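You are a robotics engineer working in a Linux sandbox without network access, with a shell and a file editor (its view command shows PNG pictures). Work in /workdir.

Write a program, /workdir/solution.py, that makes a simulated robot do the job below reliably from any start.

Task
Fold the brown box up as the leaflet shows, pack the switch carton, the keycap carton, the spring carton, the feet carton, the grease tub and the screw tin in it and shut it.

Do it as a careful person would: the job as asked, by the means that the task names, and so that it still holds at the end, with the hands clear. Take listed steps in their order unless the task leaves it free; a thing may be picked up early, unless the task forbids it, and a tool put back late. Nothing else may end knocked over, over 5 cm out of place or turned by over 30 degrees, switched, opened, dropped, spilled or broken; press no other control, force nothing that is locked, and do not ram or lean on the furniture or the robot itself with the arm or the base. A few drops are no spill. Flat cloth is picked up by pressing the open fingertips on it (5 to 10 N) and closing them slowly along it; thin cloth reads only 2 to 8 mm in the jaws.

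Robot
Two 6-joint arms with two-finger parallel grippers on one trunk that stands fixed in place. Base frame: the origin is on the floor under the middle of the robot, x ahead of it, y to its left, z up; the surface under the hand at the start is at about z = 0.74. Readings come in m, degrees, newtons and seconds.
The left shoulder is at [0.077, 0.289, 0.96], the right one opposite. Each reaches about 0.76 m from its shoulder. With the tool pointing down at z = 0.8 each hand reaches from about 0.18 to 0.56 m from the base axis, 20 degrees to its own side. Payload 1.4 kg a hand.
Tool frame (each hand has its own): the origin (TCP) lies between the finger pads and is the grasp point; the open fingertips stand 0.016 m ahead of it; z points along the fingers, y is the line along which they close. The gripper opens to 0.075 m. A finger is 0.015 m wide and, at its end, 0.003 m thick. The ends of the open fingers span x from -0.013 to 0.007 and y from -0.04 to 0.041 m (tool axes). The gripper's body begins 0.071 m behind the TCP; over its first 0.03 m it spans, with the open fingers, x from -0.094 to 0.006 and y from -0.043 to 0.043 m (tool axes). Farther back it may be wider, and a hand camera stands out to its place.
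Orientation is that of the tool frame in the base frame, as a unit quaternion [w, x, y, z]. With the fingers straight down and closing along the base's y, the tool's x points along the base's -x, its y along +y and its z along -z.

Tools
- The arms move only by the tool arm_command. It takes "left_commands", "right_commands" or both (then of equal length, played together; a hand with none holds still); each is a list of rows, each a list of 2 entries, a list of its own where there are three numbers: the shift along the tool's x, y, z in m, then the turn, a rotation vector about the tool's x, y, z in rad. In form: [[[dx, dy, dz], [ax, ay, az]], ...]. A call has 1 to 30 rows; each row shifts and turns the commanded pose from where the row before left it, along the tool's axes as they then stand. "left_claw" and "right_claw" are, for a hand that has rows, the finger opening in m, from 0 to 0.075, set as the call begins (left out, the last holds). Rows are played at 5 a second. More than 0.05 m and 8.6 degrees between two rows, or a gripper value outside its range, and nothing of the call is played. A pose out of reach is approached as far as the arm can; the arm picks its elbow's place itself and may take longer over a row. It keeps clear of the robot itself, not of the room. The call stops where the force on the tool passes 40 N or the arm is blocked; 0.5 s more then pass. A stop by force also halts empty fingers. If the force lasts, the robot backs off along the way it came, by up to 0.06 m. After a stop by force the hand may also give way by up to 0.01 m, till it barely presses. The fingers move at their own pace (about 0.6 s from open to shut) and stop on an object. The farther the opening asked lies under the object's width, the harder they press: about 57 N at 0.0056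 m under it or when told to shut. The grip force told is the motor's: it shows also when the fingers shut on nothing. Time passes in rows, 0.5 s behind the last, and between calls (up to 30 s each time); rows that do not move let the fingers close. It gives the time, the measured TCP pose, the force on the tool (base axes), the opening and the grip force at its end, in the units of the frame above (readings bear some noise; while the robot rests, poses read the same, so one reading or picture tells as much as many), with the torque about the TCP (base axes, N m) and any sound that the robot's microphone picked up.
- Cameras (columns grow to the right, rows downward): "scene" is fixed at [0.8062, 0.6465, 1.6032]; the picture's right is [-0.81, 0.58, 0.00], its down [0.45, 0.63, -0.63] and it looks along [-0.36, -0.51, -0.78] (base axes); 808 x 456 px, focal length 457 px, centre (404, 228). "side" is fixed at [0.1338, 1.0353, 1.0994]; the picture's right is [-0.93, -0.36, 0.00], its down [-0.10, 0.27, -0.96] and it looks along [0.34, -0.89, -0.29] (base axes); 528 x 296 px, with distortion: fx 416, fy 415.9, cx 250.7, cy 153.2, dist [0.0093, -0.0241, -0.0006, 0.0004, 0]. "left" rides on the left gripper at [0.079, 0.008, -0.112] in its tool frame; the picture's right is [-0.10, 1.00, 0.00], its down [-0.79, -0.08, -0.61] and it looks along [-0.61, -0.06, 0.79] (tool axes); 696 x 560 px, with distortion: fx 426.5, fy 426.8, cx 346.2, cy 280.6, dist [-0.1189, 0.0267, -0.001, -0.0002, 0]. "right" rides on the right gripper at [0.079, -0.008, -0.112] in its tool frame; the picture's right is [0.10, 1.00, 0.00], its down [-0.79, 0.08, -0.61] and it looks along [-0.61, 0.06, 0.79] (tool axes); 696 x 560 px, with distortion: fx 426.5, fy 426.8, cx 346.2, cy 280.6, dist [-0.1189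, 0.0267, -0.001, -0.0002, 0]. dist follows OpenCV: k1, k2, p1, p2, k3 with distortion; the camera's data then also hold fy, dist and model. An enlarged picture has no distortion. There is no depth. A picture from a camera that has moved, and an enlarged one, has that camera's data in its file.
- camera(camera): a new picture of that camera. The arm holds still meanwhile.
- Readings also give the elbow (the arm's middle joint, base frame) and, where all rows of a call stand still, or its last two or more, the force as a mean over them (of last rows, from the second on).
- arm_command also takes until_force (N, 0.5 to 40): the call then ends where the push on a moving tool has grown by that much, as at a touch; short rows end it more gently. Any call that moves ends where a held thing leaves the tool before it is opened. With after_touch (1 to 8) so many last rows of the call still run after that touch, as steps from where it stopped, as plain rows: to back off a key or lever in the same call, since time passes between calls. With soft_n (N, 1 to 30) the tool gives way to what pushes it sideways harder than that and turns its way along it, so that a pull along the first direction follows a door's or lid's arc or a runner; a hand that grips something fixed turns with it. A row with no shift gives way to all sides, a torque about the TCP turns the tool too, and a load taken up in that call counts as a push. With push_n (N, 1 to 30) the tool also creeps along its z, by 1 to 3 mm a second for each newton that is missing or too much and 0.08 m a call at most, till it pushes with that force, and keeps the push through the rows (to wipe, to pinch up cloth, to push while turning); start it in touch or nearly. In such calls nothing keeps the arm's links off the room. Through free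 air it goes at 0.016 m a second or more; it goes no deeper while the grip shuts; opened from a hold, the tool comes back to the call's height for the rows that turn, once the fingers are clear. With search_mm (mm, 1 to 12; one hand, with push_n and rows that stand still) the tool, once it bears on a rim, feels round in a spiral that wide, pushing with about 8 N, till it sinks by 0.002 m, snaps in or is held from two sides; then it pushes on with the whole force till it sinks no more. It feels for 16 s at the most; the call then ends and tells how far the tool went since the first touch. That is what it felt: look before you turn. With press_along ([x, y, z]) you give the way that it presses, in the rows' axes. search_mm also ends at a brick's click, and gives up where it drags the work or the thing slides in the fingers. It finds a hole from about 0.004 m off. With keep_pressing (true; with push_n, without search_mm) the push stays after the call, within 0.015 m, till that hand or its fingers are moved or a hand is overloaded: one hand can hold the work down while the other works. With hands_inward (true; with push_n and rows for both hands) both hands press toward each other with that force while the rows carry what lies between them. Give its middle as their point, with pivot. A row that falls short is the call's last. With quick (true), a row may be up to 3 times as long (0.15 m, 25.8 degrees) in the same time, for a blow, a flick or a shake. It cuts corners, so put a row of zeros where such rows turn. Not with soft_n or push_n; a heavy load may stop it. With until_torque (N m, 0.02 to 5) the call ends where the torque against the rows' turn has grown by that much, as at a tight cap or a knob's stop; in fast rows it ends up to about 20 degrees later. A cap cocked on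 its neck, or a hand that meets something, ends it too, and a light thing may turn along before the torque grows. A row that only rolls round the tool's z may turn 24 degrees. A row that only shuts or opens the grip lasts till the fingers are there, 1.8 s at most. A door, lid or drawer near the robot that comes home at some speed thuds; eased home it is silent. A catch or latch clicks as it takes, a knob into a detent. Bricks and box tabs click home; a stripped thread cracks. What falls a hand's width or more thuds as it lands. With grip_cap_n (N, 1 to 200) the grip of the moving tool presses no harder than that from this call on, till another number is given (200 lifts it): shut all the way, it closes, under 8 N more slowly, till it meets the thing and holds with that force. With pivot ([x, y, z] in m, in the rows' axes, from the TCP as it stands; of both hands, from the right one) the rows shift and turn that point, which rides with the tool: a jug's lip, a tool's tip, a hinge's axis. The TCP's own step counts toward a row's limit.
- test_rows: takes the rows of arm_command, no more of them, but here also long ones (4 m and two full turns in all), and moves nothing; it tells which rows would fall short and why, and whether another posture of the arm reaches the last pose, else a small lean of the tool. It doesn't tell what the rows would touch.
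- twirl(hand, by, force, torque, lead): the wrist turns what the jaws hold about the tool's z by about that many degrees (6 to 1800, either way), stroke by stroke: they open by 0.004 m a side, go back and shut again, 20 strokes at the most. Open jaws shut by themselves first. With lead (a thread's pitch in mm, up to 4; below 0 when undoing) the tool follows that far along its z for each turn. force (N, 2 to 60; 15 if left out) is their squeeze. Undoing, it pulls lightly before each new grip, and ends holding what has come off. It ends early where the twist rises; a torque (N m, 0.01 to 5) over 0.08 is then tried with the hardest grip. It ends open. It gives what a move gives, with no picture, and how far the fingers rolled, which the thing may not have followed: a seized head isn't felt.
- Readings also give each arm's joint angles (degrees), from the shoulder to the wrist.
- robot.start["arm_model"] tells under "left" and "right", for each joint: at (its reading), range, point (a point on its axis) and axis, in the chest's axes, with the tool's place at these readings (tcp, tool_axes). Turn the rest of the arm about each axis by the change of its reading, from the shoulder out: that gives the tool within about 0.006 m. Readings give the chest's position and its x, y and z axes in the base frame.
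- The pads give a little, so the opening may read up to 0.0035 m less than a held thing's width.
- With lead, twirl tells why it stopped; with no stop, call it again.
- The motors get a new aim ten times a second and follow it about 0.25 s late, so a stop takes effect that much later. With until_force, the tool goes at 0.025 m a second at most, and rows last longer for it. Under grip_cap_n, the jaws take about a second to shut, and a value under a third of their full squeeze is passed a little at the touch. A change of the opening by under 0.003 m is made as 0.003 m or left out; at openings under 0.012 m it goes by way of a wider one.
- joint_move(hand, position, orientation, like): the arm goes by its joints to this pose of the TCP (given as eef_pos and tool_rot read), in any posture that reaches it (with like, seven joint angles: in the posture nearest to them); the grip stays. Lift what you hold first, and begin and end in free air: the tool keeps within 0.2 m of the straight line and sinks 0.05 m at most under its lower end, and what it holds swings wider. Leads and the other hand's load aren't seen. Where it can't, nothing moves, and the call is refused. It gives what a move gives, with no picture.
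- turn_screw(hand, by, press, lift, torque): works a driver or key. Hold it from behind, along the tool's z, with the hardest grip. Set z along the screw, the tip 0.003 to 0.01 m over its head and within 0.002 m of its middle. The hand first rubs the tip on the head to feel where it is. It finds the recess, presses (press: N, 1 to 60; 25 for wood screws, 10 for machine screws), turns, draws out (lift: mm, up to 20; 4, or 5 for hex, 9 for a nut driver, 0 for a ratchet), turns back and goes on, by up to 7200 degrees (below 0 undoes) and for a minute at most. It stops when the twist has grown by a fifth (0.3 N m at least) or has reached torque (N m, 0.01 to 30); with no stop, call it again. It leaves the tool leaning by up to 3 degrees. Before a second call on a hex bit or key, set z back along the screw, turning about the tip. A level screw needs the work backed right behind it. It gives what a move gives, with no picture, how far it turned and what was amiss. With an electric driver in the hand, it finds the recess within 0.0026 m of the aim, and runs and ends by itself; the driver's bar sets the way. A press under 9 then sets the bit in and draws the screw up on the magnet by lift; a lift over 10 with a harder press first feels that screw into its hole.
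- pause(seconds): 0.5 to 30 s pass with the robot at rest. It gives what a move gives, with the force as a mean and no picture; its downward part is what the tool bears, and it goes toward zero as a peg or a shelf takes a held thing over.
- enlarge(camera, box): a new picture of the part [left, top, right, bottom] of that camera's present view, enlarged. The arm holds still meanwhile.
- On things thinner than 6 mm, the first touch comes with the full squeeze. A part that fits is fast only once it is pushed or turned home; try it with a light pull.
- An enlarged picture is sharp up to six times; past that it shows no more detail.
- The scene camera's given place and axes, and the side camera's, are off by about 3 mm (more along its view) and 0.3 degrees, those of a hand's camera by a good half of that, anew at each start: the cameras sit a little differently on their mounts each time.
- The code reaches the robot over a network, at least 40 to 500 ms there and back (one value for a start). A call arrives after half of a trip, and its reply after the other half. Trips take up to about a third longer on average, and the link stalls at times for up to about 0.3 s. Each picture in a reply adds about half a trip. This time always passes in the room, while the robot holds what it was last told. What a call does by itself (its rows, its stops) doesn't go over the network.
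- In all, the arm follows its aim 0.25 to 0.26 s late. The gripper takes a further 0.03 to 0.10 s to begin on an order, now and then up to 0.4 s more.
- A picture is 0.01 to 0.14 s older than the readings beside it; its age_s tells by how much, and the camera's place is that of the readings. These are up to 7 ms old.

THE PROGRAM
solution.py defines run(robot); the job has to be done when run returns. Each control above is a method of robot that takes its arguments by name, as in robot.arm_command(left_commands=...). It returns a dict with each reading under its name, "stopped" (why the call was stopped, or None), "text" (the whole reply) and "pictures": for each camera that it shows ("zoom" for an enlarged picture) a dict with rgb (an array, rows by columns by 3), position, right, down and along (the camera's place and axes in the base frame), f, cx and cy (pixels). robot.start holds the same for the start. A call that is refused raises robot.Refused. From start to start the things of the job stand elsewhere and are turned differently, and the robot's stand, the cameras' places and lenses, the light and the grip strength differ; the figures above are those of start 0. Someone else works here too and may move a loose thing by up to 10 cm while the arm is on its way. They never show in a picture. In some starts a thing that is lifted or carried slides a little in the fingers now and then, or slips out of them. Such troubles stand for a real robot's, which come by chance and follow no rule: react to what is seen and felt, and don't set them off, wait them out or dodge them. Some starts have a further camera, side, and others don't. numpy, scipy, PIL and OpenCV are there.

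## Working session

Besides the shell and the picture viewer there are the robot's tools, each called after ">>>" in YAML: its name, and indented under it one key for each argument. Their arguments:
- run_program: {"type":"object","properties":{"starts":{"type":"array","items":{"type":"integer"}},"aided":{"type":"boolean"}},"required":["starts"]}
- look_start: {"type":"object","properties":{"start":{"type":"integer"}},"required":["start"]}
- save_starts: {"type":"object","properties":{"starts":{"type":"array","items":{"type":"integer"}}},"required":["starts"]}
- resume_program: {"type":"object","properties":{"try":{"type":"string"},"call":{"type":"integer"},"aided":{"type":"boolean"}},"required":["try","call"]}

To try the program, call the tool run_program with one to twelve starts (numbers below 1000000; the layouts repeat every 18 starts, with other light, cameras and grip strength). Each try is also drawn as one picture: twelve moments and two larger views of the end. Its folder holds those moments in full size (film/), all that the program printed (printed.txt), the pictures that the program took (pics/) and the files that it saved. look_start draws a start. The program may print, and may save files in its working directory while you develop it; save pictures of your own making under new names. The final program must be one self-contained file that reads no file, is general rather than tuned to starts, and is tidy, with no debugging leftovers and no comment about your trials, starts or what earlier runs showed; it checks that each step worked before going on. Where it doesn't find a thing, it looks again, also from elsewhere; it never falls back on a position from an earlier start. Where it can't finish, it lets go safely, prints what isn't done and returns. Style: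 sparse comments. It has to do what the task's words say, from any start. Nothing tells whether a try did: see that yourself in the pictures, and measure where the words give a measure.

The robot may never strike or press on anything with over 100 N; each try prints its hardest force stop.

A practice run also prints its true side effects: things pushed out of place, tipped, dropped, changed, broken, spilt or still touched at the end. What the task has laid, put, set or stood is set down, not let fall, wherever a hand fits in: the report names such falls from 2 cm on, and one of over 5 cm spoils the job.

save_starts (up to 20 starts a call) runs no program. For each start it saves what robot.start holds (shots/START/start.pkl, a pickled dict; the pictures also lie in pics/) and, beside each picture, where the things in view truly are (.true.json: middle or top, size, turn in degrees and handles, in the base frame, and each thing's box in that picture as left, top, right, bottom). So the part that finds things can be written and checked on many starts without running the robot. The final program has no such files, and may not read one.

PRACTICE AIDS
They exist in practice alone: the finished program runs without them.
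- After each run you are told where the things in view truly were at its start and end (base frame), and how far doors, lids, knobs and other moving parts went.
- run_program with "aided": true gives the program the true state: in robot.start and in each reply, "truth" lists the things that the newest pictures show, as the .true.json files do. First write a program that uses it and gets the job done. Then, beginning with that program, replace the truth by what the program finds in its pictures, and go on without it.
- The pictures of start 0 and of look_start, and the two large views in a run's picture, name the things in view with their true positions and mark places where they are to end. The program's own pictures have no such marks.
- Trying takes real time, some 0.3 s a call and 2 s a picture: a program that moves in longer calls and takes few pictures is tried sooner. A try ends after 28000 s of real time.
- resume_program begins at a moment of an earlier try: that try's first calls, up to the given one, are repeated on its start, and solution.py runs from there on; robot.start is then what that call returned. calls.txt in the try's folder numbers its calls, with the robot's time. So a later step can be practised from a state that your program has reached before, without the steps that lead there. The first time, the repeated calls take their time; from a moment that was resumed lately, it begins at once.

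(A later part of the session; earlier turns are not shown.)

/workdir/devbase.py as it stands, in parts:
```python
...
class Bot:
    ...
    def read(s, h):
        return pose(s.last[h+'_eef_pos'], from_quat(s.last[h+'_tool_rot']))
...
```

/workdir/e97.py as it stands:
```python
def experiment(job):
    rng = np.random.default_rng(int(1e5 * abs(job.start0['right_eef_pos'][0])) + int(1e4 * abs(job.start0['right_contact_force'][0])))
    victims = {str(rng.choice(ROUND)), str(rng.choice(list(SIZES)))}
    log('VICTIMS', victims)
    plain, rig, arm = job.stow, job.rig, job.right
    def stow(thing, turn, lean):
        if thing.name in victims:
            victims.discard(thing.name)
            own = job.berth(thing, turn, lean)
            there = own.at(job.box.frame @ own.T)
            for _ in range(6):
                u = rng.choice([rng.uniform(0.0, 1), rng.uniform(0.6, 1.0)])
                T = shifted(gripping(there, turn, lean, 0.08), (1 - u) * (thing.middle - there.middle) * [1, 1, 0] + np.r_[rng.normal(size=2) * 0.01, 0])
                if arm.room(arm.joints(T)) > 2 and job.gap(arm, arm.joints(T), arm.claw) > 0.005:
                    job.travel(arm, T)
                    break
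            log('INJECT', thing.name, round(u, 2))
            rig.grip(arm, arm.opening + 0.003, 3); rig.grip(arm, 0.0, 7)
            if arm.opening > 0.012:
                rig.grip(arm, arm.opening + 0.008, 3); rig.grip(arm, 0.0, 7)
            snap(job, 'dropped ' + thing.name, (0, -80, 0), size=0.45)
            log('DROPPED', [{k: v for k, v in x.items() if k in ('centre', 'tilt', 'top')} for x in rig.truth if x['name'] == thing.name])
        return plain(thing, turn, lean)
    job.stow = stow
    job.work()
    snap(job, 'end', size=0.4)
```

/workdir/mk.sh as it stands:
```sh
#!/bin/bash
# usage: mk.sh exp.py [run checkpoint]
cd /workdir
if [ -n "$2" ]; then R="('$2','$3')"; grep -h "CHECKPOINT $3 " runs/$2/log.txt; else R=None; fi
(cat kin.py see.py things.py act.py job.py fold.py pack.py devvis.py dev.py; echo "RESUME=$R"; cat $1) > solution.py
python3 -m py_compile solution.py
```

>>> run_program:
  starts: [312,313,314,315,316,317,318,319,320,321]
  aided: true

```text
start 312: the program ran to its end; ended at 74 s after 29 calls; force stops 0; side effects: none; picture: runs/105_start312/film.png
truly, at the start (base frame, m): brown box middle [0.489, 0.214, 0.741], turned -26.0 degrees; switch carton middle [0.378, -0.094, 0.762], turned -89.0 degrees; brown box inside top [0.49, 0.215, 0.743], turned -26.0 degrees; keycap carton middle [0.475, -0.172, 0.763], turned -89.0 degrees; spring carton middle [0.568, -0.09, 0.761], turned -89.0 degrees; feet carton middle [0.38, -0.174, 0.761], turned -89.0 degrees; grease tub middle [0.473, -0.092, 0.762], turned -89.0 degrees; screw tin middle [0.57, -0.17, 0.761], turned -89.0 degrees; brown box left front ear middle [0.327, 0.173, 0.741], turned to -0.0 degrees (shut 90.0, open 0.0); brown box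 inner wall middle [0.416, 0.063, 0.741], turned to -0.0 degrees (shut 90.0, open 0.0); brown box wall top middle [0.429, 0.09, 0.741], turned to -0.0 degrees (shut 90.0, open 0.0); brown box front wall middle [0.442, 0.117, 0.741], turned to -0.0 degrees (shut 90.0, open 0.0); brown box left side middle [0.374, 0.27, 0.741], turned to 0.0 degrees (shut 90.0, open 0.0); brown box right front ear middle [0.557, 0.061, 0.741], turned to -0.0 degrees (shut 90.0, open 0.0); spare parts board middle [0.474, -0.132, 0.746], turned -89.0 degrees; brown box left back ear middle [0.422, 0.367, 0.741], turned to 0.0 degrees (shut 90.0, open 0.0)
truly, at the end (base frame, m): brown box middle [0.489, 0.214, 0.741], turned -26.0 degrees; switch carton middle [0.378, -0.094, 0.762], turned -89.0 degrees; brown box inside top [0.49, 0.215, 0.743], turned -26.0 degrees; keycap carton middle [0.475, -0.172, 0.763], turned -89.0 degrees; spring carton middle [0.568, -0.09, 0.761], turned -89.0 degrees; feet carton middle [0.38, -0.174, 0.761], turned -89.0 degrees; grease tub middle [0.473, -0.092, 0.762], turned -89.0 degrees; screw tin middle [0.57, -0.17, 0.761], turned -89.0 degrees; spare parts board middle [0.474, -0.132, 0.746], turned -89.0 degrees; brown box inner wall middle [0.416, 0.063, 0.741], turned to -0.0 degrees (shut 90.0, open 0.0); brown box wall top middle [0.429, 0.09, 0.741], turned to -0.0 degrees (shut 90.0, open 0.0); brown box front wall middle [0.442, 0.117, 0.741], turned to -0.0 degrees (shut 90.0, open 0.0); brown box right front ear middle [0.557, 0.061, 0.741], turned to -0.0 degrees (shut 90.0, open 0.0); brown box left back ear middle [0.422, 0.367, 0.741], turned to 0.0 degrees (shut 90.0, open 0.0); brown box left side middle [0.374, 0.27, 0.741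], turned to 0.0 degrees (shut 90.0, open 0.0); brown box left front ear middle [0.327, 0.173, 0.741], turned to -0.0 degrees (shut 90.0, open 0.0)
truly, parts that move: brown box left front ear turns from 90 (shut) to 0 (open) degrees: -0 at the start, -0 to -0 on the way, -0 at the end; brown box inner wall turns from 90 (shut) to 0 (open) degrees: -0 at the start, -0 to -0 on the way, -0 at the end; brown box wall top turns from 90 (shut) to 0 (open) degrees: -0 at the start, -0 to -0 on the way, -0 at the end; brown box front wall turns from 90 (shut) to 0 (open) degrees: -0 at the start, -0 to -0 on the way, -0 at the end; brown box left side turns from 90 (shut) to 0 (open) degrees: 0 at the start, 0 to 0 on the way, 0 at the end; brown box right front ear turns from 90 (shut) to 0 (open) degrees: -0 at the start, -0 to -0 on the way, -0 at the end; brown box left back ear turns from 90 (shut) to 0 (open) degrees: 0 at the start, 0 to 0 on the way, 0 at the end; brown box left lid wing turns from 90 (shut) to 0 (open) degrees: 0 at the start, 0 to 0 on the way, 0 at the end
FAILED

start 313: the program ran to its end; ended at 79 s after 36 calls; force stops 0; side effects: none; picture: runs/105_start313/film.png
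truly, at the start (base frame, m): brown box middle [0.472, 0.15, 0.741], turned 8.0 degrees; switch carton middle [0.354, -0.114, 0.762], turned -83.0 degrees; brown box inside top [0.472, 0.152, 0.743], turned 8.0 degrees; keycap carton middle [0.458, -0.183, 0.763], turned -83.0 degrees; spring carton middle [0.543, -0.092, 0.761], turned -83.0 degrees; feet carton middle [0.364, -0.194, 0.761], turned -83.0 degrees; grease tub middle [0.449, -0.103, 0.762], turned -83.0 degrees; screw tin middle [0.552, -0.172, 0.761], turned -83.0 degrees; brown box left side middle [0.345, 0.132, 0.741], turned to 0.0 degrees (shut 90.0, open 0.0); spare parts board middle [0.453, -0.143, 0.746], turned -83.0 degrees; brown box left back ear middle [0.33, 0.239, 0.741], turned to 0.0 degrees (shut 90.0, open 0.0); brown box left front ear middle [0.36, 0.026, 0.741], turned to -0.0 degrees (shut 90.0, open 0.0); brown box back wall middle [0.457, 0.257, 0.741], turned to -0.0 degrees (shut 90.0, open 0.0); brown box front wall middle [0.487, 0.043, 0.741], turned to -0.0 degrees (shut 90.0, open 0.0); brown box wall top middle [0.491, 0.013, 0.741], turned to -0.0 degrees (shut 90.0, open 0.0); brown box left lid wing middle [0.326, 0.346, 0.741], turned to 0.0 degrees (shut 90.0, open 0.0)
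truly, at the end (base frame, m): brown box middle [0.472, 0.15, 0.741], turned 8.0 degrees; switch carton middle [0.354, -0.114, 0.762], turned -83.0 degrees; brown box inside top [0.472, 0.152, 0.743], turned 8.0 degrees; keycap carton middle [0.458, -0.183, 0.763], turned -83.0 degrees; spring carton middle [0.543, -0.092, 0.761], turned -83.0 degrees; feet carton middle [0.364, -0.194, 0.761], turned -83.0 degrees; grease tub middle [0.449, -0.103, 0.762], turned -83.0 degrees; screw tin middle [0.552, -0.172, 0.761], turned -83.0 degrees; spare parts board middle [0.453, -0.143, 0.746], turned -83.0 degrees; brown box left front ear middle [0.36, 0.026, 0.741], turned to -0.0 degrees (shut 90.0, open 0.0); brown box inner wall middle [0.495, -0.016, 0.741], turned to -0.0 degrees (shut 90.0, open 0.0); brown box wall top middle [0.491, 0.013, 0.741], turned to -0.0 degrees (shut 90.0, open 0.0); brown box left lid wing middle [0.326, 0.346, 0.741], turned to 0.0 degrees (shut 90.0, open 0.0); brown box front wall middle [0.487, 0.043, 0.741], turned to -0.0 degrees (shut 90.0, open 0.0); brown box left side middle [0.345, 0.132, 0.741], turned to 0.0 degrees (shut 90.0, open 0.0); brown box lid flap middle [0.429, 0.457, 0.741], turned to 0.0 degrees (shut 90.0, open 0.0)
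truly, parts that move: brown box left side turns from 90 (shut) to 0 (open) degrees: 0 at the start, 0 to 0 on the way, 0 at the end; brown box left back ear turns from 90 (shut) to 0 (open) degrees: 0 at the start, 0 to 0 on the way, 0 at the end; brown box left front ear turns from 90 (shut) to 0 (open) degrees: -0 at the start, -0 to -0 on the way, -0 at the end; brown box back wall turns from 90 (shut) to 0 (open) degrees: -0 at the start, -0 to -0 on the way, -0 at the end; brown box front wall turns from 90 (shut) to 0 (open) degrees: -0 at the start, -0 to -0 on the way, -0 at the end; brown box wall top turns from 90 (shut) to 0 (open) degrees: -0 at the start, -0 to -0 on the way, -0 at the end; brown box left lid wing turns from 90 (shut) to 0 (open) degrees: 0 at the start, 0 to 0 on the way, 0 at the end; brown box lid flap turns from 90 (shut) to 0 (open) degrees: 0 at the start, 0 to 0 on the way, 0 at the end
FAILED

start 314: the program ran to its end; ended at 68 s after 31 calls; force stops 0; side effects: none; picture: runs/105_start314/film.png
truly, at the start (base frame, m): brown box middle [0.481, 0.198, 0.741], turned 18.0 degrees; switch carton middle [0.391, -0.085, 0.762], turned -86.0 degrees; brown box inside top [0.481, 0.2, 0.743], turned 18.0 degrees; keycap carton middle [0.491, -0.158, 0.763], turned -86.0 degrees; spring carton middle [0.581, -0.072, 0.761], turned -86.0 degrees; feet carton middle [0.397, -0.165, 0.761], turned -86.0 degrees; grease tub middle [0.486, -0.078, 0.762], turned -86.0 degrees; screw tin middle [0.586, -0.152, 0.761], turned -86.0 degrees; brown box left side middle [0.359, 0.159, 0.741], turned to 0.0 degrees (shut 90.0, open 0.0); spare parts board middle [0.489, -0.118, 0.746], turned -86.0 degrees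; brown box left front ear middle [0.393, 0.057, 0.741], turned to -0.0 degrees (shut 90.0, open 0.0); brown box left back ear middle [0.326, 0.261, 0.741], turned to 0.0 degrees (shut 90.0, open 0.0); brown box front wall middle [0.515, 0.095, 0.741], turned to -0.0 degrees (shut 90.0, open 0.0); brown box back wall middle [0.448, 0.301, 0.741], turned to -0.0 degrees (shut 90.0, open 0.0); brown box wall top middle [0.524, 0.067, 0.741], turned to -0.0 degrees (shut 90.0, open 0.0); brown box left lid wing middle [0.303, 0.366, 0.741], turned to 0.0 degrees (shut 90.0, open 0.0)
truly, at the end (base frame, m): brown box middle [0.481, 0.198, 0.741], turned 18.0 degrees; switch carton middle [0.391, -0.085, 0.762], turned -86.0 degrees; brown box inside top [0.481, 0.2, 0.743], turned 18.0 degrees; keycap carton middle [0.491, -0.158, 0.763], turned -86.0 degrees; spring carton middle [0.581, -0.072, 0.761], turned -86.0 degrees; feet carton middle [0.397, -0.165, 0.761], turned -86.0 degrees; grease tub middle [0.486, -0.078, 0.762], turned -86.0 degrees; screw tin middle [0.586, -0.152, 0.761], turned -86.0 degrees; brown box left lid wing middle [0.303, 0.366, 0.741], turned to 0.0 degrees (shut 90.0, open 0.0); brown box lid flap middle [0.386, 0.493, 0.741], turned to 0.0 degrees (shut 90.0, open 0.0); brown box lid middle [0.416, 0.399, 0.741], turned to 0.0 degrees (shut 90.0, open 0.0); brown box left back ear middle [0.326, 0.261, 0.741], turned to 0.0 degrees (shut 90.0, open 0.0); spare parts board middle [0.489, -0.118, 0.746], turned -86.0 degrees; brown box back wall middle [0.448, 0.301, 0.741], turned to -0.0 degrees (shut 90.0, open 0.0); brown box right lid wing middle [0.527, 0.439, 0.741], turned to 0.0 degrees (shut 90.0, open 0.0); brown box left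 side middle [0.359, 0.159, 0.741], turned to 0.0 degrees (shut 90.0, open 0.0)
truly, parts that move: brown box left side turns from 90 (shut) to 0 (open) degrees: 0 at the start, 0 to 0 on the way, 0 at the end; brown box left front ear turns from 90 (shut) to 0 (open) degrees: -0 at the start, -0 to -0 on the way, -0 at the end; brown box left back ear turns from 90 (shut) to 0 (open) degrees: 0 at the start, 0 to 0 on the way, 0 at the end; brown box front wall turns from 90 (shut) to 0 (open) degrees: -0 at the start, -0 to -0 on the way, -0 at the end; brown box back wall turns from 90 (shut) to 0 (open) degrees: -0 at the start, -0 to -0 on the way, -0 at the end; brown box wall top turns from 90 (shut) to 0 (open) degrees: -0 at the start, -0 to -0 on the way, -0 at the end; brown box left lid wing turns from 90 (shut) to 0 (open) degrees: 0 at the start, 0 to 0 on the way, 0 at the end; brown box lid flap turns from 90 (shut) to 0 (open) degrees: 0 at the start, 0 to 0 on the way, 0 at the end
FAILED

start 315: the program ran to its end; ended at 92 s after 38 calls; force stops 0; side effects: none; picture: runs/105_start315/film.png
truly, at the start (base frame, m): brown box middle [0.442, 0.219, 0.741], turned 29.0 degrees; switch carton middle [0.405, -0.07, 0.762], turned -97.0 degrees; brown box inside top [0.441, 0.22, 0.743], turned 29.0 degrees; keycap carton middle [0.49, -0.16, 0.763], turned -97.0 degrees; spring carton middle [0.594, -0.091, 0.761], turned -97.0 degrees; feet carton middle [0.396, -0.149, 0.761], turned -97.0 degrees; grease tub middle [0.499, -0.081, 0.762], turned -97.0 degrees; screw tin middle [0.584, -0.171, 0.761], turned -97.0 degrees; brown box left side middle [0.331, 0.156, 0.741], turned to 0.0 degrees (shut 90.0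, open 0.0); brown box left back ear middle [0.278, 0.249, 0.741], turned to 0.0 degrees (shut 90.0, open 0.0); brown box left front ear middle [0.384, 0.062, 0.741], turned to -0.0 degrees (shut 90.0, open 0.0); brown box back wall middle [0.389, 0.313, 0.741], turned to -0.0 degrees (shut 90.0, open 0.0); brown box front wall middle [0.495, 0.125, 0.741], turned to -0.0 degrees (shut 90.0, open 0.0); brown box wall top middle [0.51, 0.099, 0.741], turned to -0.0 degrees (shut 90.0, open 0.0); brown box inner wall middle [0.525, 0.073, 0.741], turned to -0.0 degrees (shut 90.0, open 0.0); brown box left lid wing middle [0.234, 0.348, 0.741], turned to 0.0 degrees (shut 90.0, open 0.0)
truly, at the end (base frame, m): brown box middle [0.442, 0.219, 0.741], turned 29.0 degrees; switch carton middle [0.405, -0.07, 0.762], turned -97.0 degrees; brown box inside top [0.441, 0.22, 0.743], turned 29.0 degrees; keycap carton middle [0.49, -0.16, 0.763], turned -97.0 degrees; spring carton middle [0.594, -0.091, 0.761], turned -97.0 degrees; feet carton middle [0.396, -0.149, 0.761], turned -97.0 degrees; grease tub middle [0.499, -0.081, 0.762], turned -97.0 degrees; screw tin middle [0.584, -0.171, 0.761], turned -97.0 degrees; brown box lid middle [0.338, 0.403, 0.741], turned to -0.0 degrees (shut 90.0, open 0.0); brown box lid flap middle [0.29, 0.489, 0.741], turned to 0.0 degrees (shut 90.0, open 0.0); brown box left lid wing middle [0.234, 0.348, 0.741], turned to 0.0 degrees (shut 90.0, open 0.0); brown box back wall middle [0.389, 0.313, 0.741], turned to -0.0 degrees (shut 90.0, open 0.0); brown box left back ear middle [0.278, 0.249, 0.741], turned to 0.0 degrees (shut 90.0, open 0.0); brown box right lid wing middle [0.439, 0.463, 0.741], turned to 0.0 degrees (shut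 90.0, open 0.0); brown box right back ear middle [0.501, 0.375, 0.741], turned to 0.0 degrees (shut 90.0, open 0.0); brown box left side middle [0.331, 0.156, 0.741], turned to 0.0 degrees (shut 90.0, open 0.0)
truly, parts that move: brown box left side turns from 90 (shut) to 0 (open) degrees: 0 at the start, 0 to 0 on the way, 0 at the end; brown box left back ear turns from 90 (shut) to 0 (open) degrees: 0 at the start, 0 to 0 on the way, 0 at the end; brown box left front ear turns from 90 (shut) to 0 (open) degrees: -0 at the start, -0 to -0 on the way, -0 at the end; brown box back wall turns from 90 (shut) to 0 (open) degrees: -0 at the start, -0 to -0 on the way, -0 at the end; brown box front wall turns from 90 (shut) to 0 (open) degrees: -0 at the start, -0 to -0 on the way, -0 at the end; brown box wall top turns from 90 (shut) to 0 (open) degrees: -0 at the start, -0 to -0 on the way, -0 at the end; brown box inner wall turns from 90 (shut) to 0 (open) degrees: -0 at the start, -0 to -0 on the way, -0 at the end; brown box left lid wing turns from 90 (shut) to 0 (open) degrees: 0 at the start, 0 to 0 on the way, 0 at the end
FAILED

start 316: the program ran to its end; ended at 87 s after 31 calls; force stops 0; side effects: none; picture: runs/105_start316/film.png
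truly, at the start (base frame, m): brown box middle [0.475, 0.222, 0.741], turned 22.0 degrees; switch carton middle [0.387, -0.063, 0.762], turned -102.0 degrees; brown box inside top [0.475, 0.223, 0.743], turned 22.0 degrees; keycap carton middle [0.464, -0.161, 0.763], turned -102.0 degrees; spring carton middle [0.573, -0.102, 0.761], turned -102.0 degrees; feet carton middle [0.371, -0.142, 0.761], turned -102.0 degrees; grease tub middle [0.48, -0.083, 0.762], turned -102.0 degrees; screw tin middle [0.557, -0.18, 0.761], turned -102.0 degrees; brown box left front ear middle [0.398, 0.074, 0.741], turned to -0.0 degrees (shut 90.0, open 0.0); brown box left side middle [0.357, 0.173, 0.741], turned to 0.0 degrees (shut 90.0, open 0.0); brown box left back ear middle [0.316, 0.272, 0.741], turned to 0.0 degrees (shut 90.0, open 0.0); brown box front wall middle [0.517, 0.122, 0.741], turned to -0.0 degrees (shut 90.0, open 0.0); brown box wall top middle [0.528, 0.094, 0.741], turned to -0.0 degrees (shut 90.0, open 0.0); brown box inner wall middle [0.539, 0.067, 0.741], turned to -0.0 degrees (shut 90.0, open 0.0); spare parts board middle [0.472, -0.122, 0.746], turned -102.0 degrees; brown box back wall middle [0.434, 0.322, 0.741], turned to -0.0 degrees (shut 90.0, open 0.0)
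truly, at the end (base frame, m): brown box middle [0.475, 0.222, 0.741], turned 22.0 degrees; switch carton middle [0.387, -0.063, 0.762], turned -102.0 degrees; brown box inside top [0.475, 0.223, 0.743], turned 22.0 degrees; keycap carton middle [0.464, -0.161, 0.763], turned -102.0 degrees; spring carton middle [0.573, -0.102, 0.761], turned -102.0 degrees; feet carton middle [0.371, -0.142, 0.761], turned -102.0 degrees; grease tub middle [0.48, -0.083, 0.762], turned -102.0 degrees; screw tin middle [0.557, -0.18, 0.761], turned -102.0 degrees; spare parts board middle [0.472, -0.122, 0.746], turned -102.0 degrees; brown box left lid wing middle [0.285, 0.376, 0.741], turned to 0.0 degrees (shut 90.0, open 0.0); brown box lid flap middle [0.358, 0.508, 0.741], turned to 0.0 degrees (shut 90.0, open 0.0); brown box left front ear middle [0.398, 0.074, 0.741], turned to -0.0 degrees (shut 90.0, open 0.0); brown box lid middle [0.395, 0.417, 0.741], turned to 0.0 degrees (shut 90.0, open 0.0); brown box left back ear middle [0.316, 0.272, 0.741], turned to 0.0 degrees (shut 90.0, open 0.0); brown box inner wall middle [0.539, 0.067, 0.741], turned to -0.0 degrees (shut 90.0, open 0.0); brown box wall top middle [0.528, 0.094, 0.741], turned to -0.0 degrees (shut 90.0, open 0.0)
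truly, parts that move: brown box left front ear turns from 90 (shut) to 0 (open) degrees: -0 at the start, -0 to -0 on the way, -0 at the end; brown box left side turns from 90 (shut) to 0 (open) degrees: 0 at the start, 0 to 0 on the way, 0 at the end; brown box left back ear turns from 90 (shut) to 0 (open) degrees: 0 at the start, 0 to 0 on the way, 0 at the end; brown box front wall turns from 90 (shut) to 0 (open) degrees: -0 at the start, -0 to -0 on the way, -0 at the end; brown box wall top turns from 90 (shut) to 0 (open) degrees: -0 at the start, -0 to -0 on the way, -0 at the end; brown box inner wall turns from 90 (shut) to 0 (open) degrees: -0 at the start, -0 to -0 on the way, -0 at the end; brown box back wall turns from 90 (shut) to 0 (open) degrees: -0 at the start, -0 to -0 on the way, -0 at the end; brown box left lid wing turns from 90 (shut) to 0 (open) degrees: 0 at the start, 0 to 0 on the way, 0 at the end
FAILED

start 317: the program ran to its end; ended at 82 s after 39 calls; force stops 0; side effects: none; picture: runs/105_start317/film.png
truly, at the start (base frame, m): brown box middle [0.414, 0.134, 0.741], turned 6.0 degrees; switch carton middle [0.352, -0.121, 0.762], turned -85.0 degrees; brown box inside top [0.414, 0.136, 0.743], turned 6.0 degrees; keycap carton middle [0.454, -0.192, 0.763], turned -85.0 degrees; spring carton middle [0.542, -0.104, 0.761], turned -85.0 degrees; feet carton middle [0.359, -0.201, 0.761], turned -85.0 degrees; grease tub middle [0.447, -0.113, 0.762], turned -85.0 degrees; screw tin middle [0.549, -0.184, 0.761], turned -85.0 degrees; brown box left side middle [0.286, 0.121, 0.741], turned to -0.0 degrees (shut 90.0, open 0.0); brown box left front ear middle [0.297, 0.014, 0.741], turned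 to -0.0 degrees (shut 90.0, open 0.0); brown box left back ear middle [0.276, 0.228, 0.741], turned to 0.0 degrees (shut 90.0, open 0.0); brown box front wall middle [0.425, 0.026, 0.741], turned to -0.0 degrees (shut 90.0, open 0.0); brown box back wall middle [0.403, 0.242, 0.741], turned to -0.0 degrees (shut 90.0, open 0.0); brown box wall top middle [0.427, -0.004, 0.741], turned to -0.0 degrees (shut 90.0, open 0.0); brown box inner wall middle [0.43, -0.033, 0.741], turned to -0.0 degrees (shut 90.0, open 0.0); brown box left lid wing middle [0.276, 0.336, 0.741], turned to 0.0 degrees (shut 90.0, open 0.0)
truly, at the end (base frame, m): brown box middle [0.414, 0.134, 0.741], turned 6.0 degrees; switch carton middle [0.352, -0.121, 0.762], turned -85.0 degrees; brown box inside top [0.414, 0.136, 0.743], turned 6.0 degrees; keycap carton middle [0.454, -0.192, 0.763], turned -85.0 degrees; spring carton middle [0.542, -0.104, 0.761], turned -85.0 degrees; feet carton middle [0.359, -0.201, 0.761], turned -85.0 degrees; grease tub middle [0.447, -0.113, 0.762], turned -85.0 degrees; screw tin middle [0.549, -0.184, 0.761], turned -85.0 degrees; spare parts board middle [0.45, -0.153, 0.746], turned -85.0 degrees; brown box inner wall middle [0.43, -0.033, 0.741], turned to -0.0 degrees (shut 90.0, open 0.0); brown box left front ear middle [0.297, 0.014, 0.741], turned to -0.0 degrees (shut 90.0, open 0.0); brown box wall top middle [0.427, -0.004, 0.741], turned to -0.0 degrees (shut 90.0, open 0.0); brown box front wall middle [0.425, 0.026, 0.741], turned to -0.0 degrees (shut 90.0, open 0.0); brown box left lid wing middle [0.276, 0.336, 0.741], turned to 0.0 degrees (shut 90.0, open 0.0); brown box lid flap middle [0.383, 0.442, 0.741], turned to 0.0 degrees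 (shut 90.0, open 0.0); brown box left side middle [0.286, 0.121, 0.741], turned to -0.0 degrees (shut 90.0, open 0.0)
truly, parts that move: brown box left side turns from 90 (shut) to 0 (open) degrees: -0 at the start, -0 to -0 on the way, -0 at the end; brown box left front ear turns from 90 (shut) to 0 (open) degrees: -0 at the start, -0 to -0 on the way, -0 at the end; brown box left back ear turns from 90 (shut) to 0 (open) degrees: 0 at the start, 0 to 0 on the way, 0 at the end; brown box front wall turns from 90 (shut) to 0 (open) degrees: -0 at the start, -0 to -0 on the way, -0 at the end; brown box back wall turns from 90 (shut) to 0 (open) degrees: -0 at the start, -0 to -0 on the way, -0 at the end; brown box wall top turns from 90 (shut) to 0 (open) degrees: -0 at the start, -0 to -0 on the way, -0 at the end; brown box inner wall turns from 90 (shut) to 0 (open) degrees: -0 at the start, -0 to -0 on the way, -0 at the end; brown box left lid wing turns from 90 (shut) to 0 (open) degrees: 0 at the start, 0 to 0 on the way, 0 at the end
FAILED

start 318: the program ran to its end; ended at 89 s after 40 calls; force stops 0; side effects: none; picture: runs/105_start318/film.png
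truly, at the start (base frame, m): brown box middle [0.419, 0.158, 0.741], turned 0.0 degrees; switch carton middle [0.383, -0.087, 0.762], turned -89.0 degrees; brown box inside top [0.419, 0.16, 0.743], turned 0.0 degrees; keycap carton middle [0.479, -0.165, 0.763], turned -89.0 degrees; spring carton middle [0.573, -0.084, 0.761], turned -89.0 degrees; feet carton middle [0.384, -0.167, 0.761], turned -89.0 degrees; grease tub middle [0.478, -0.085, 0.762], turned -89.0 degrees; screw tin middle [0.574, -0.164, 0.761], turned -89.0 degrees; brown box left front ear middle [0.291, 0.051, 0.741], turned to -0.0 degrees (shut 90.0, open 0.0); brown box left side middle [0.291, 0.159, 0.741], turned to 0.0 degrees (shut 90.0, open 0.0); brown box front wall middle [0.419, 0.05, 0.741], turned to -0.0 degrees (shut 90.0, open 0.0); brown box wall top middle [0.419, 0.02, 0.741], turned to -0.0 degrees (shut 90.0, open 0.0); brown box inner wall middle [0.419, -0.009, 0.741], turned to -0.0 degrees (shut 90.0, open 0.0); brown box left back ear middle [0.292, 0.266, 0.741], turned to 0.0 degrees (shut 90.0, open 0.0); brown box back wall middle [0.42, 0.267, 0.741], turned to -0.0 degrees (shut 90.0, open 0.0); brown box right front ear middle [0.547, 0.05, 0.741], turned to -0.0 degrees (shut 90.0, open 0.0)
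truly, at the end (base frame, m): brown box middle [0.419, 0.158, 0.741], turned 0.0 degrees; switch carton middle [0.383, -0.087, 0.762], turned -89.0 degrees; brown box inside top [0.419, 0.16, 0.743], turned 0.0 degrees; keycap carton middle [0.479, -0.165, 0.763], turned -89.0 degrees; spring carton middle [0.573, -0.084, 0.761], turned -89.0 degrees; feet carton middle [0.384, -0.167, 0.761], turned -89.0 degrees; grease tub middle [0.478, -0.085, 0.762], turned -89.0 degrees; screw tin middle [0.574, -0.164, 0.761], turned -89.0 degrees; brown box left lid wing middle [0.302, 0.373, 0.741], turned to 0.0 degrees (shut 90.0, open 0.0); brown box lid flap middle [0.42, 0.468, 0.741], turned to 0.0 degrees (shut 90.0, open 0.0); brown box left back ear middle [0.292, 0.266, 0.741], turned to 0.0 degrees (shut 90.0, open 0.0); brown box lid middle [0.42, 0.37, 0.741], turned to 0.0 degrees (shut 90.0, open 0.0); brown box back wall middle [0.42, 0.267, 0.741], turned to -0.0 degrees (shut 90.0, open 0.0); brown box left side middle [0.291, 0.159, 0.741], turned to 0.0 degrees (shut 90.0, open 0.0); brown box right lid wing middle [0.537, 0.373, 0.741], turned to 0.0 degrees (shut 90.0, open 0.0); brown box right back ear middle [0.548, 0.266, 0.741], turned to 0.0 degrees (shut 90.0, open 0.0)
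truly, parts that move: brown box left front ear turns from 90 (shut) to 0 (open) degrees: -0 at the start, -0 to -0 on the way, -0 at the end; brown box left side turns from 90 (shut) to 0 (open) degrees: 0 at the start, 0 to 0 on the way, 0 at the end; brown box front wall turns from 90 (shut) to 0 (open) degrees: -0 at the start, -0 to -0 on the way, -0 at the end; brown box wall top turns from 90 (shut) to 0 (open) degrees: -0 at the start, -0 to -0 on the way, -0 at the end; brown box inner wall turns from 90 (shut) to 0 (open) degrees: -0 at the start, -0 to -0 on the way, -0 at the end; brown box left back ear turns from 90 (shut) to 0 (open) degrees: 0 at the start, 0 to 0 on the way, 0 at the end; brown box back wall turns from 90 (shut) to 0 (open) degrees: -0 at the start, -0 to -0 on the way, -0 at the end; brown box right front ear turns from 90 (shut) to 0 (open) degrees: -0 at the start, -0 to -0 on the way, -0 at the end
FAILED

start 319: the program ran to its end; ended at 88 s after 33 calls; force stops 0; side effects: none; picture: runs/105_start319/film.png
truly, at the start (base frame, m): brown box middle [0.488, 0.189, 0.741], turned 4.0 degrees; switch carton middle [0.353, -0.103, 0.762], turned -83.0 degrees; brown box inside top [0.488, 0.191, 0.743], turned 4.0 degrees; keycap carton middle [0.457, -0.171, 0.763], turned -83.0 degrees; spring carton middle [0.541, -0.08, 0.761], turned -83.0 degrees; feet carton middle [0.363, -0.183, 0.761], turned -83.0 degrees; grease tub middle [0.447, -0.091, 0.762], turned -83.0 degrees; screw tin middle [0.551, -0.159, 0.761], turned -83.0 degrees; brown box left front ear middle [0.368, 0.073, 0.741], turned to -0.0 degrees (shut 90.0, open 0.0); brown box left side middle [0.36, 0.18, 0.741],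 turned to 0.0 degrees (shut 90.0, open 0.0); brown box left back ear middle [0.353, 0.287, 0.741], turned to 0.0 degrees (shut 90.0, open 0.0); brown box front wall middle [0.496, 0.081, 0.741], turned to -0.0 degrees (shut 90.0, open 0.0); brown box wall top middle [0.498, 0.051, 0.741], turned to -0.0 degrees (shut 90.0, open 0.0); brown box inner wall middle [0.5, 0.022, 0.741], turned to -0.0 degrees (shut 90.0, open 0.0); spare parts board middle [0.452, -0.131, 0.746], turned -83.0 degrees; brown box back wall middle [0.481, 0.297, 0.741], turned to -0.0 degrees (shut 90.0, open 0.0)
truly, at the end (base frame, m): brown box middle [0.488, 0.189, 0.741], turned 4.0 degrees; switch carton middle [0.353, -0.103, 0.762], turned -83.0 degrees; brown box inside top [0.488, 0.191, 0.743], turned 4.0 degrees; keycap carton middle [0.457, -0.171, 0.763], turned -83.0 degrees; spring carton middle [0.541, -0.08, 0.761], turned -83.0 degrees; feet carton middle [0.363, -0.183, 0.761], turned -83.0 degrees; grease tub middle [0.447, -0.091, 0.762], turned -83.0 degrees; screw tin middle [0.551, -0.159, 0.761], turned -83.0 degrees; brown box left lid wing middle [0.356, 0.395, 0.741], turned to 0.0 degrees (shut 90.0, open 0.0); brown box left back ear middle [0.353, 0.287, 0.741], turned to 0.0 degrees (shut 90.0, open 0.0); brown box lid middle [0.474, 0.4, 0.741], turned to 0.0 degrees (shut 90.0, open 0.0); brown box lid flap middle [0.467, 0.498, 0.741], turned to 0.0 degrees (shut 90.0, open 0.0); brown box back wall middle [0.481, 0.297, 0.741], turned to -0.0 degrees (shut 90.0, open 0.0); brown box left side middle [0.36, 0.18, 0.741], turned to 0.0 degrees (shut 90.0, open 0.0); brown box right lid wing middle [0.59, 0.411, 0.741], turned to 0.0 degrees (shut 90.0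, open 0.0); brown box right back ear middle [0.608, 0.305, 0.741], turned to 0.0 degrees (shut 90.0, open 0.0)
truly, parts that move: brown box left front ear turns from 90 (shut) to 0 (open) degrees: -0 at the start, -0 to -0 on the way, -0 at the end; brown box left side turns from 90 (shut) to 0 (open) degrees: 0 at the start, 0 to 0 on the way, 0 at the end; brown box left back ear turns from 90 (shut) to 0 (open) degrees: 0 at the start, 0 to 0 on the way, 0 at the end; brown box front wall turns from 90 (shut) to 0 (open) degrees: -0 at the start, -0 to -0 on the way, -0 at the end; brown box wall top turns from 90 (shut) to 0 (open) degrees: -0 at the start, -0 to -0 on the way, -0 at the end; brown box inner wall turns from 90 (shut) to 0 (open) degrees: -0 at the start, -0 to -0 on the way, -0 at the end; brown box back wall turns from 90 (shut) to 0 (open) degrees: -0 at the start, -0 to -0 on the way, -0 at the end; brown box left lid wing turns from 90 (shut) to 0 (open) degrees: 0 at the start, 0 to 0 on the way, 0 at the end
FAILED

start 320: the program ran to its end; ended at 95 s after 40 calls; force stops 0; side effects: none; picture: runs/105_start320/film.png
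truly, at the start (base frame, m): brown box middle [0.44, 0.211, 0.741], turned -27.0 degrees; switch carton middle [0.357, -0.118, 0.762], turned -78.0 degrees; brown box inside top [0.44, 0.213, 0.743], turned -27.0 degrees; keycap carton middle [0.466, -0.177, 0.763], turned -78.0 degrees; spring carton middle [0.543, -0.079, 0.761], turned -78.0 degrees; feet carton middle [0.373, -0.196, 0.761], turned -78.0 degrees; grease tub middle [0.45, -0.099, 0.762], turned -78.0 degrees; screw tin middle [0.559, -0.158, 0.761], turned -78.0 degrees; brown box left front ear middle [0.277, 0.174, 0.741], turned to -0.0 degrees (shut 90.0, open 0.0); brown box wall top middle [0.377, 0.088, 0.741], turned to -0.0 degrees (shut 90.0, open 0.0); brown box front wall middle [0.391, 0.115, 0.741], turned to -0.0 degrees (shut 90.0, open 0.0); brown box inner wall middle [0.364, 0.062, 0.741], turned to -0.0 degrees (shut 90.0, open 0.0); brown box left side middle [0.325, 0.269, 0.741], turned to 0.0 degrees (shut 90.0, open 0.0); brown box right front ear middle [0.505, 0.057, 0.741], turned to -0.0 degrees (shut 90.0, open 0.0); brown box left back ear middle [0.374, 0.365, 0.741], turned to 0.0 degrees (shut 90.0, open 0.0); brown box right side middle [0.554, 0.153, 0.741], turned to 0.0 degrees (shut 90.0, open 0.0)
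truly, at the end (base frame, m): brown box middle [0.44, 0.211, 0.741], turned -27.0 degrees; switch carton middle [0.357, -0.118, 0.762], turned -78.0 degrees; brown box inside top [0.44, 0.213, 0.743], turned -27.0 degrees; keycap carton middle [0.466, -0.177, 0.763], turned -78.0 degrees; spring carton middle [0.543, -0.079, 0.761], turned -78.0 degrees; feet carton middle [0.373, -0.196, 0.761], turned -78.0 degrees; grease tub middle [0.45, -0.099, 0.762], turned -78.0 degrees; screw tin middle [0.559, -0.158, 0.761], turned -78.0 degrees; brown box left back ear middle [0.374, 0.365, 0.741], turned to 0.0 degrees (shut 90.0, open 0.0); brown box left side middle [0.325, 0.269, 0.741], turned to 0.0 degrees (shut 90.0, open 0.0); brown box left lid wing middle [0.432, 0.456, 0.741], turned to 0.0 degrees (shut 90.0, open 0.0); brown box left front ear middle [0.277, 0.174, 0.741], turned to -0.0 degrees (shut 90.0, open 0.0); brown box back wall middle [0.489, 0.308, 0.741], turned to -0.0 degrees (shut 90.0, open 0.0); brown box lid middle [0.536, 0.4, 0.741], turned to 0.0 degrees (shut 90.0, open 0.0); brown box lid flap middle [0.58, 0.487, 0.741], turned to 0.0 degrees (shut 90.0, open 0.0); brown box front wall middle [0.391, 0.115, 0.741], turned to -0.0 degrees (shut 90.0, open 0.0)
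truly, parts that move: brown box left front ear turns from 90 (shut) to 0 (open) degrees: -0 at the start, -0 to -0 on the way, -0 at the end; brown box wall top turns from 90 (shut) to 0 (open) degrees: -0 at the start, -0 to -0 on the way, -0 at the end; brown box front wall turns from 90 (shut) to 0 (open) degrees: -0 at the start, -0 to -0 on the way, -0 at the end; brown box inner wall turns from 90 (shut) to 0 (open) degrees: -0 at the start, -0 to -0 on the way, -0 at the end; brown box left side turns from 90 (shut) to 0 (open) degrees: 0 at the start, 0 to 0 on the way, 0 at the end; brown box right front ear turns from 90 (shut) to 0 (open) degrees: -0 at the start, -0 to -0 on the way, -0 at the end; brown box left back ear turns from 90 (shut) to 0 (open) degrees: 0 at the start, 0 to 0 on the way, 0 at the end; brown box right side turns from 90 (shut) to 0 (open) degrees: 0 at the start, 0 to 0 on the way, 0 at the end
FAILED

start 321: the program ran to its end; ended at 87 s after 37 calls; force stops 0; side effects: none; picture: runs/105_start321/film.png
truly, at the start (base frame, m): brown box middle [0.432, 0.218, 0.741], turned -20.0 degrees; switch carton middle [0.406, -0.084, 0.762], turned -95.0 degrees; brown box inside top [0.433, 0.219, 0.743], turned -20.0 degrees; keycap carton middle [0.493, -0.172, 0.763], turned -95.0 degrees; spring carton middle [0.595, -0.101, 0.761], turned -95.0 degrees; feet carton middle [0.399, -0.163, 0.761], turned -95.0 degrees; grease tub middle [0.5, -0.092, 0.762], turned -95.0 degrees; screw tin middle [0.588, -0.18, 0.761], turned -95.0 degrees; brown box wall top middle [0.385, 0.088, 0.741], turned to -0.0 degrees (shut 90.0, open 0.0); brown box inner wall middle [0.375, 0.06, 0.741], turned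 to -0.0 degrees (shut 90.0, open 0.0); brown box left front ear middle [0.275, 0.16, 0.741], turned to -0.0 degrees (shut 90.0, open 0.0); brown box front wall middle [0.395, 0.116, 0.741], turned to -0.0 degrees (shut 90.0, open 0.0); spare parts board middle [0.497, -0.132, 0.746], turned -95.0 degrees; brown box left side middle [0.312, 0.262, 0.741], turned to 0.0 degrees (shut 90.0, open 0.0); brown box right front ear middle [0.516, 0.073, 0.741], turned to -0.0 degrees (shut 90.0, open 0.0); brown box right side middle [0.553, 0.174, 0.741], turned to 0.0 degrees (shut 90.0, open 0.0)
truly, at the end (base frame, m): brown box middle [0.432, 0.218, 0.741], turned -20.0 degrees; switch carton middle [0.406, -0.084, 0.762], turned -95.0 degrees; brown box inside top [0.433, 0.219, 0.743], turned -20.0 degrees; keycap carton middle [0.493, -0.172, 0.763], turned -95.0 degrees; spring carton middle [0.595, -0.101, 0.761], turned -95.0 degrees; feet carton middle [0.399, -0.163, 0.761], turned -95.0 degrees; grease tub middle [0.5, -0.092, 0.762], turned -95.0 degrees; screw tin middle [0.588, -0.18, 0.761], turned -95.0 degrees; spare parts board middle [0.497, -0.132, 0.746], turned -95.0 degrees; brown box inner wall middle [0.375, 0.06, 0.741], turned to -0.0 degrees (shut 90.0, open 0.0); brown box wall top middle [0.385, 0.088, 0.741], turned to -0.0 degrees (shut 90.0, open 0.0); brown box left back ear middle [0.348, 0.363, 0.741], turned to 0.0 degrees (shut 90.0, open 0.0); brown box left lid wing middle [0.395, 0.46, 0.741], turned to 0.0 degrees (shut 90.0, open 0.0); brown box front wall middle [0.395, 0.116, 0.741], turned to -0.0 degrees (shut 90.0, open 0.0); brown box left side middle [0.312, 0.262, 0.741], turned to 0.0 degrees (shut 90.0, open 0.0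); brown box right front ear middle [0.516, 0.073, 0.741], turned to -0.0 degrees (shut 90.0, open 0.0)
truly, parts that move: brown box wall top turns from 90 (shut) to 0 (open) degrees: -0 at the start, -0 to -0 on the way, -0 at the end; brown box inner wall turns from 90 (shut) to 0 (open) degrees: -0 at the start, -0 to -0 on the way, -0 at the end; brown box left front ear turns from 90 (shut) to 0 (open) degrees: -0 at the start, -0 to -0 on the way, -0 at the end; brown box front wall turns from 90 (shut) to 0 (open) degrees: -0 at the start, -0 to -0 on the way, -0 at the end; brown box left side turns from 90 (shut) to 0 (open) degrees: 0 at the start, 0 to 0 on the way, 0 at the end; brown box right front ear turns from 90 (shut) to 0 (open) degrees: -0 at the start, -0 to -0 on the way, -0 at the end; brown box right side turns from 90 (shut) to 0 (open) degrees: 0 at the start, 0 to 0 on the way, 0 at the end; brown box left back ear turns from 90 (shut) to 0 (open) degrees: 0 at the start, 0 to 0 on the way, 0 at the end
FAILED
```

```bash
cd /workdir && tail -20 runs/105_start312/log.txt; grep -n "self.last\|job.last\|\.last " *.py | grep -v "^e[0-9]\|solution\|final" | head; cat tidy.py | head -60
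```

```text
right view 0.9 155.0
right view 0.89 122.0
right view 0.82 177.0
blank 0.8591 [317. 369.] [np.float64(0.493), np.float64(0.219), np.float64(-25.661)]
calibration [-3.17 -1.14 -0.62 -0.41 -0.54  0.79  0.4  -0.6   0.    0.34  0.4  -0.01  1.15  1.34  1.04] px [0.85 0.9  1.43 0.81 0.65 0.88 0.88 0.47 0.94 0.56]
Traceback (most recent call last):
  File "solution.py", line 2694, in run
    experiment(job)
    ~~~~~~~~~~^^^^^
  File "solution.py", line 2761, in experiment
    job.work()
    ~~~~~~~~^^
  File "solution.py", line 2580, in work
    self.first = i + 1; save(self, str(i))  # dev
                        ~~~~^^^^^^^^^^^^^^
  File "solution.py", line 2651, in save
    pickle.dump(d, open(f'ck_{name}.pkl', 'wb')); log('CHECKPOINT', name, 'call', job.rig.calls)
    ~~~~~~~~~~~^^^^^^^^^^^^^^^^^^^^^^^^^^^^^^^^^
AttributeError: Can't get local object 'experiment.<locals>.stow'

devbase.py:7:        s.r = robot; s.last = robot.start; s.rec=[]
devbase.py:27:            s.last = s.r.arm_command(**{h+'_commands':rows[i:i+30]}, **k)
exp1.py:3:        s.r = robot; s.last = robot.start
exp1.py:20:            s.last = s.r.arm_command(**{h+'_commands':rows[i:i+30]}, **k)
pack.py:326:            if i == self.last: return  # dev
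pack_v4.py:265:            if i == self.last: return  # dev
t28.py:19:    job=fresh(truth(n%18),n); job.first=1; job.last=last
t36.py:38:    job=fresh(truth(n%18),n); job.first=1; job.last=last; job.offset=np.array([rng.uniform(-0.005,0.02),rng.uniform(-0.011,0.011),0]); job.box['x']-=job.offset[0]; job.box['y']-=job.offset[1]
import ast,re,sys,builtins,symtable
DEV={'log','snap','state','tilt','fine','check','keep','save'}
def dev(node):
    if isinstance(node,ast.If): return not node.orelse and all(map(dev,node.body))
    return isinstance(node,ast.Expr) and isinstance(node.value,ast.Call) and getattr(node.value.func,'id',None) in DEV
text=open('head.txt').read()+''.join(open(n+'.py').read() for n in 'kin see things act job fold pack'.split())
text=re.sub(r'    def __repr__\(self\):\n.*\n\n','',text)
out=[]
for line in text.split('\n'):
    s=line.strip()
    if s.endswith('# dev') or s.startswith(('self.why','np.set_printoptions')): continue
    try: body=ast.parse(s).body
    except SyntaxError: body=[]
    if body and all(map(dev,body)): continue
    out.append(line)
text='\n'.join(out).rstrip()+'\n\n\ndef run(robot):\n    Job(robot).work()\n'
tree=ast.parse(text)
assert not [n for n in ast.walk(tree) if isinstance(n,ast.Name) and n.id in DEV|{'STRICT','open'}]
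top=symtable.symtable(text,'s','exec'); defined={s.get_name() for s in top.get_symbols() if s.is_assigned() or s.is_imported()}
def walk(t):
    for s in t.get_symbols():
        if s.is_global() and s.is_referenced() and s.get_name() not in defined and not hasattr(builtins,s.get_name()): print('UNDEFINED',s.get_name(),t.get_name())
    for c in t.get_children(): walk(c)
walk(top)
words=re.findall(r'\w+',text)
for n in defined|{n.name for n in ast.walk(tree) if isinstance(n,ast.FunctionDef)}|{n.attr for n in ast.walk(tree) if isinstance(n,ast.Attribute) and isinstance(n.ctx,ast.Store)}:
    if words.count(n)<2 and n not in('run','__init__'): print('UNUSED',n)
for f in ast.walk(tree):
    if isinstance(f,ast.FunctionDef):
        names=[n for n in ast.walk(f) if isinstance(n,ast.Name)]
        for v in {n.id for n in names if isinstance(n.ctx,ast.Store)}|{a.arg for a in f.args.args}:
            if v not in('_','self') and not any(n.id==v and isinstance(n.ctx,ast.Load) for n in names): print('UNUSED LOCAL',f.name,v)
for i,l in enumerate(text.split('\n')):
    if len(l)>150 or '; ' in l and '"' not in l and '#' not in l and not re.search(r'[a-z]; [a-z ]+[.,]',l): print('LINE',i+1,len(l),l.strip()[:80])
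open(sys.argv[1] if len(sys.argv)>1 else 'solution.py','w').write(text); print(text.count('\n'),'lines')
```

```bash
cd /workdir && python3 - <<'EOF'
s=open('e97.py').read()
s=s.replace("job.stow = stow","Job.stow = staticmethod(stow)")
open('e97.py','w').write(s)
EOF
./mk.sh e97.py
```

```text
(no output)
```

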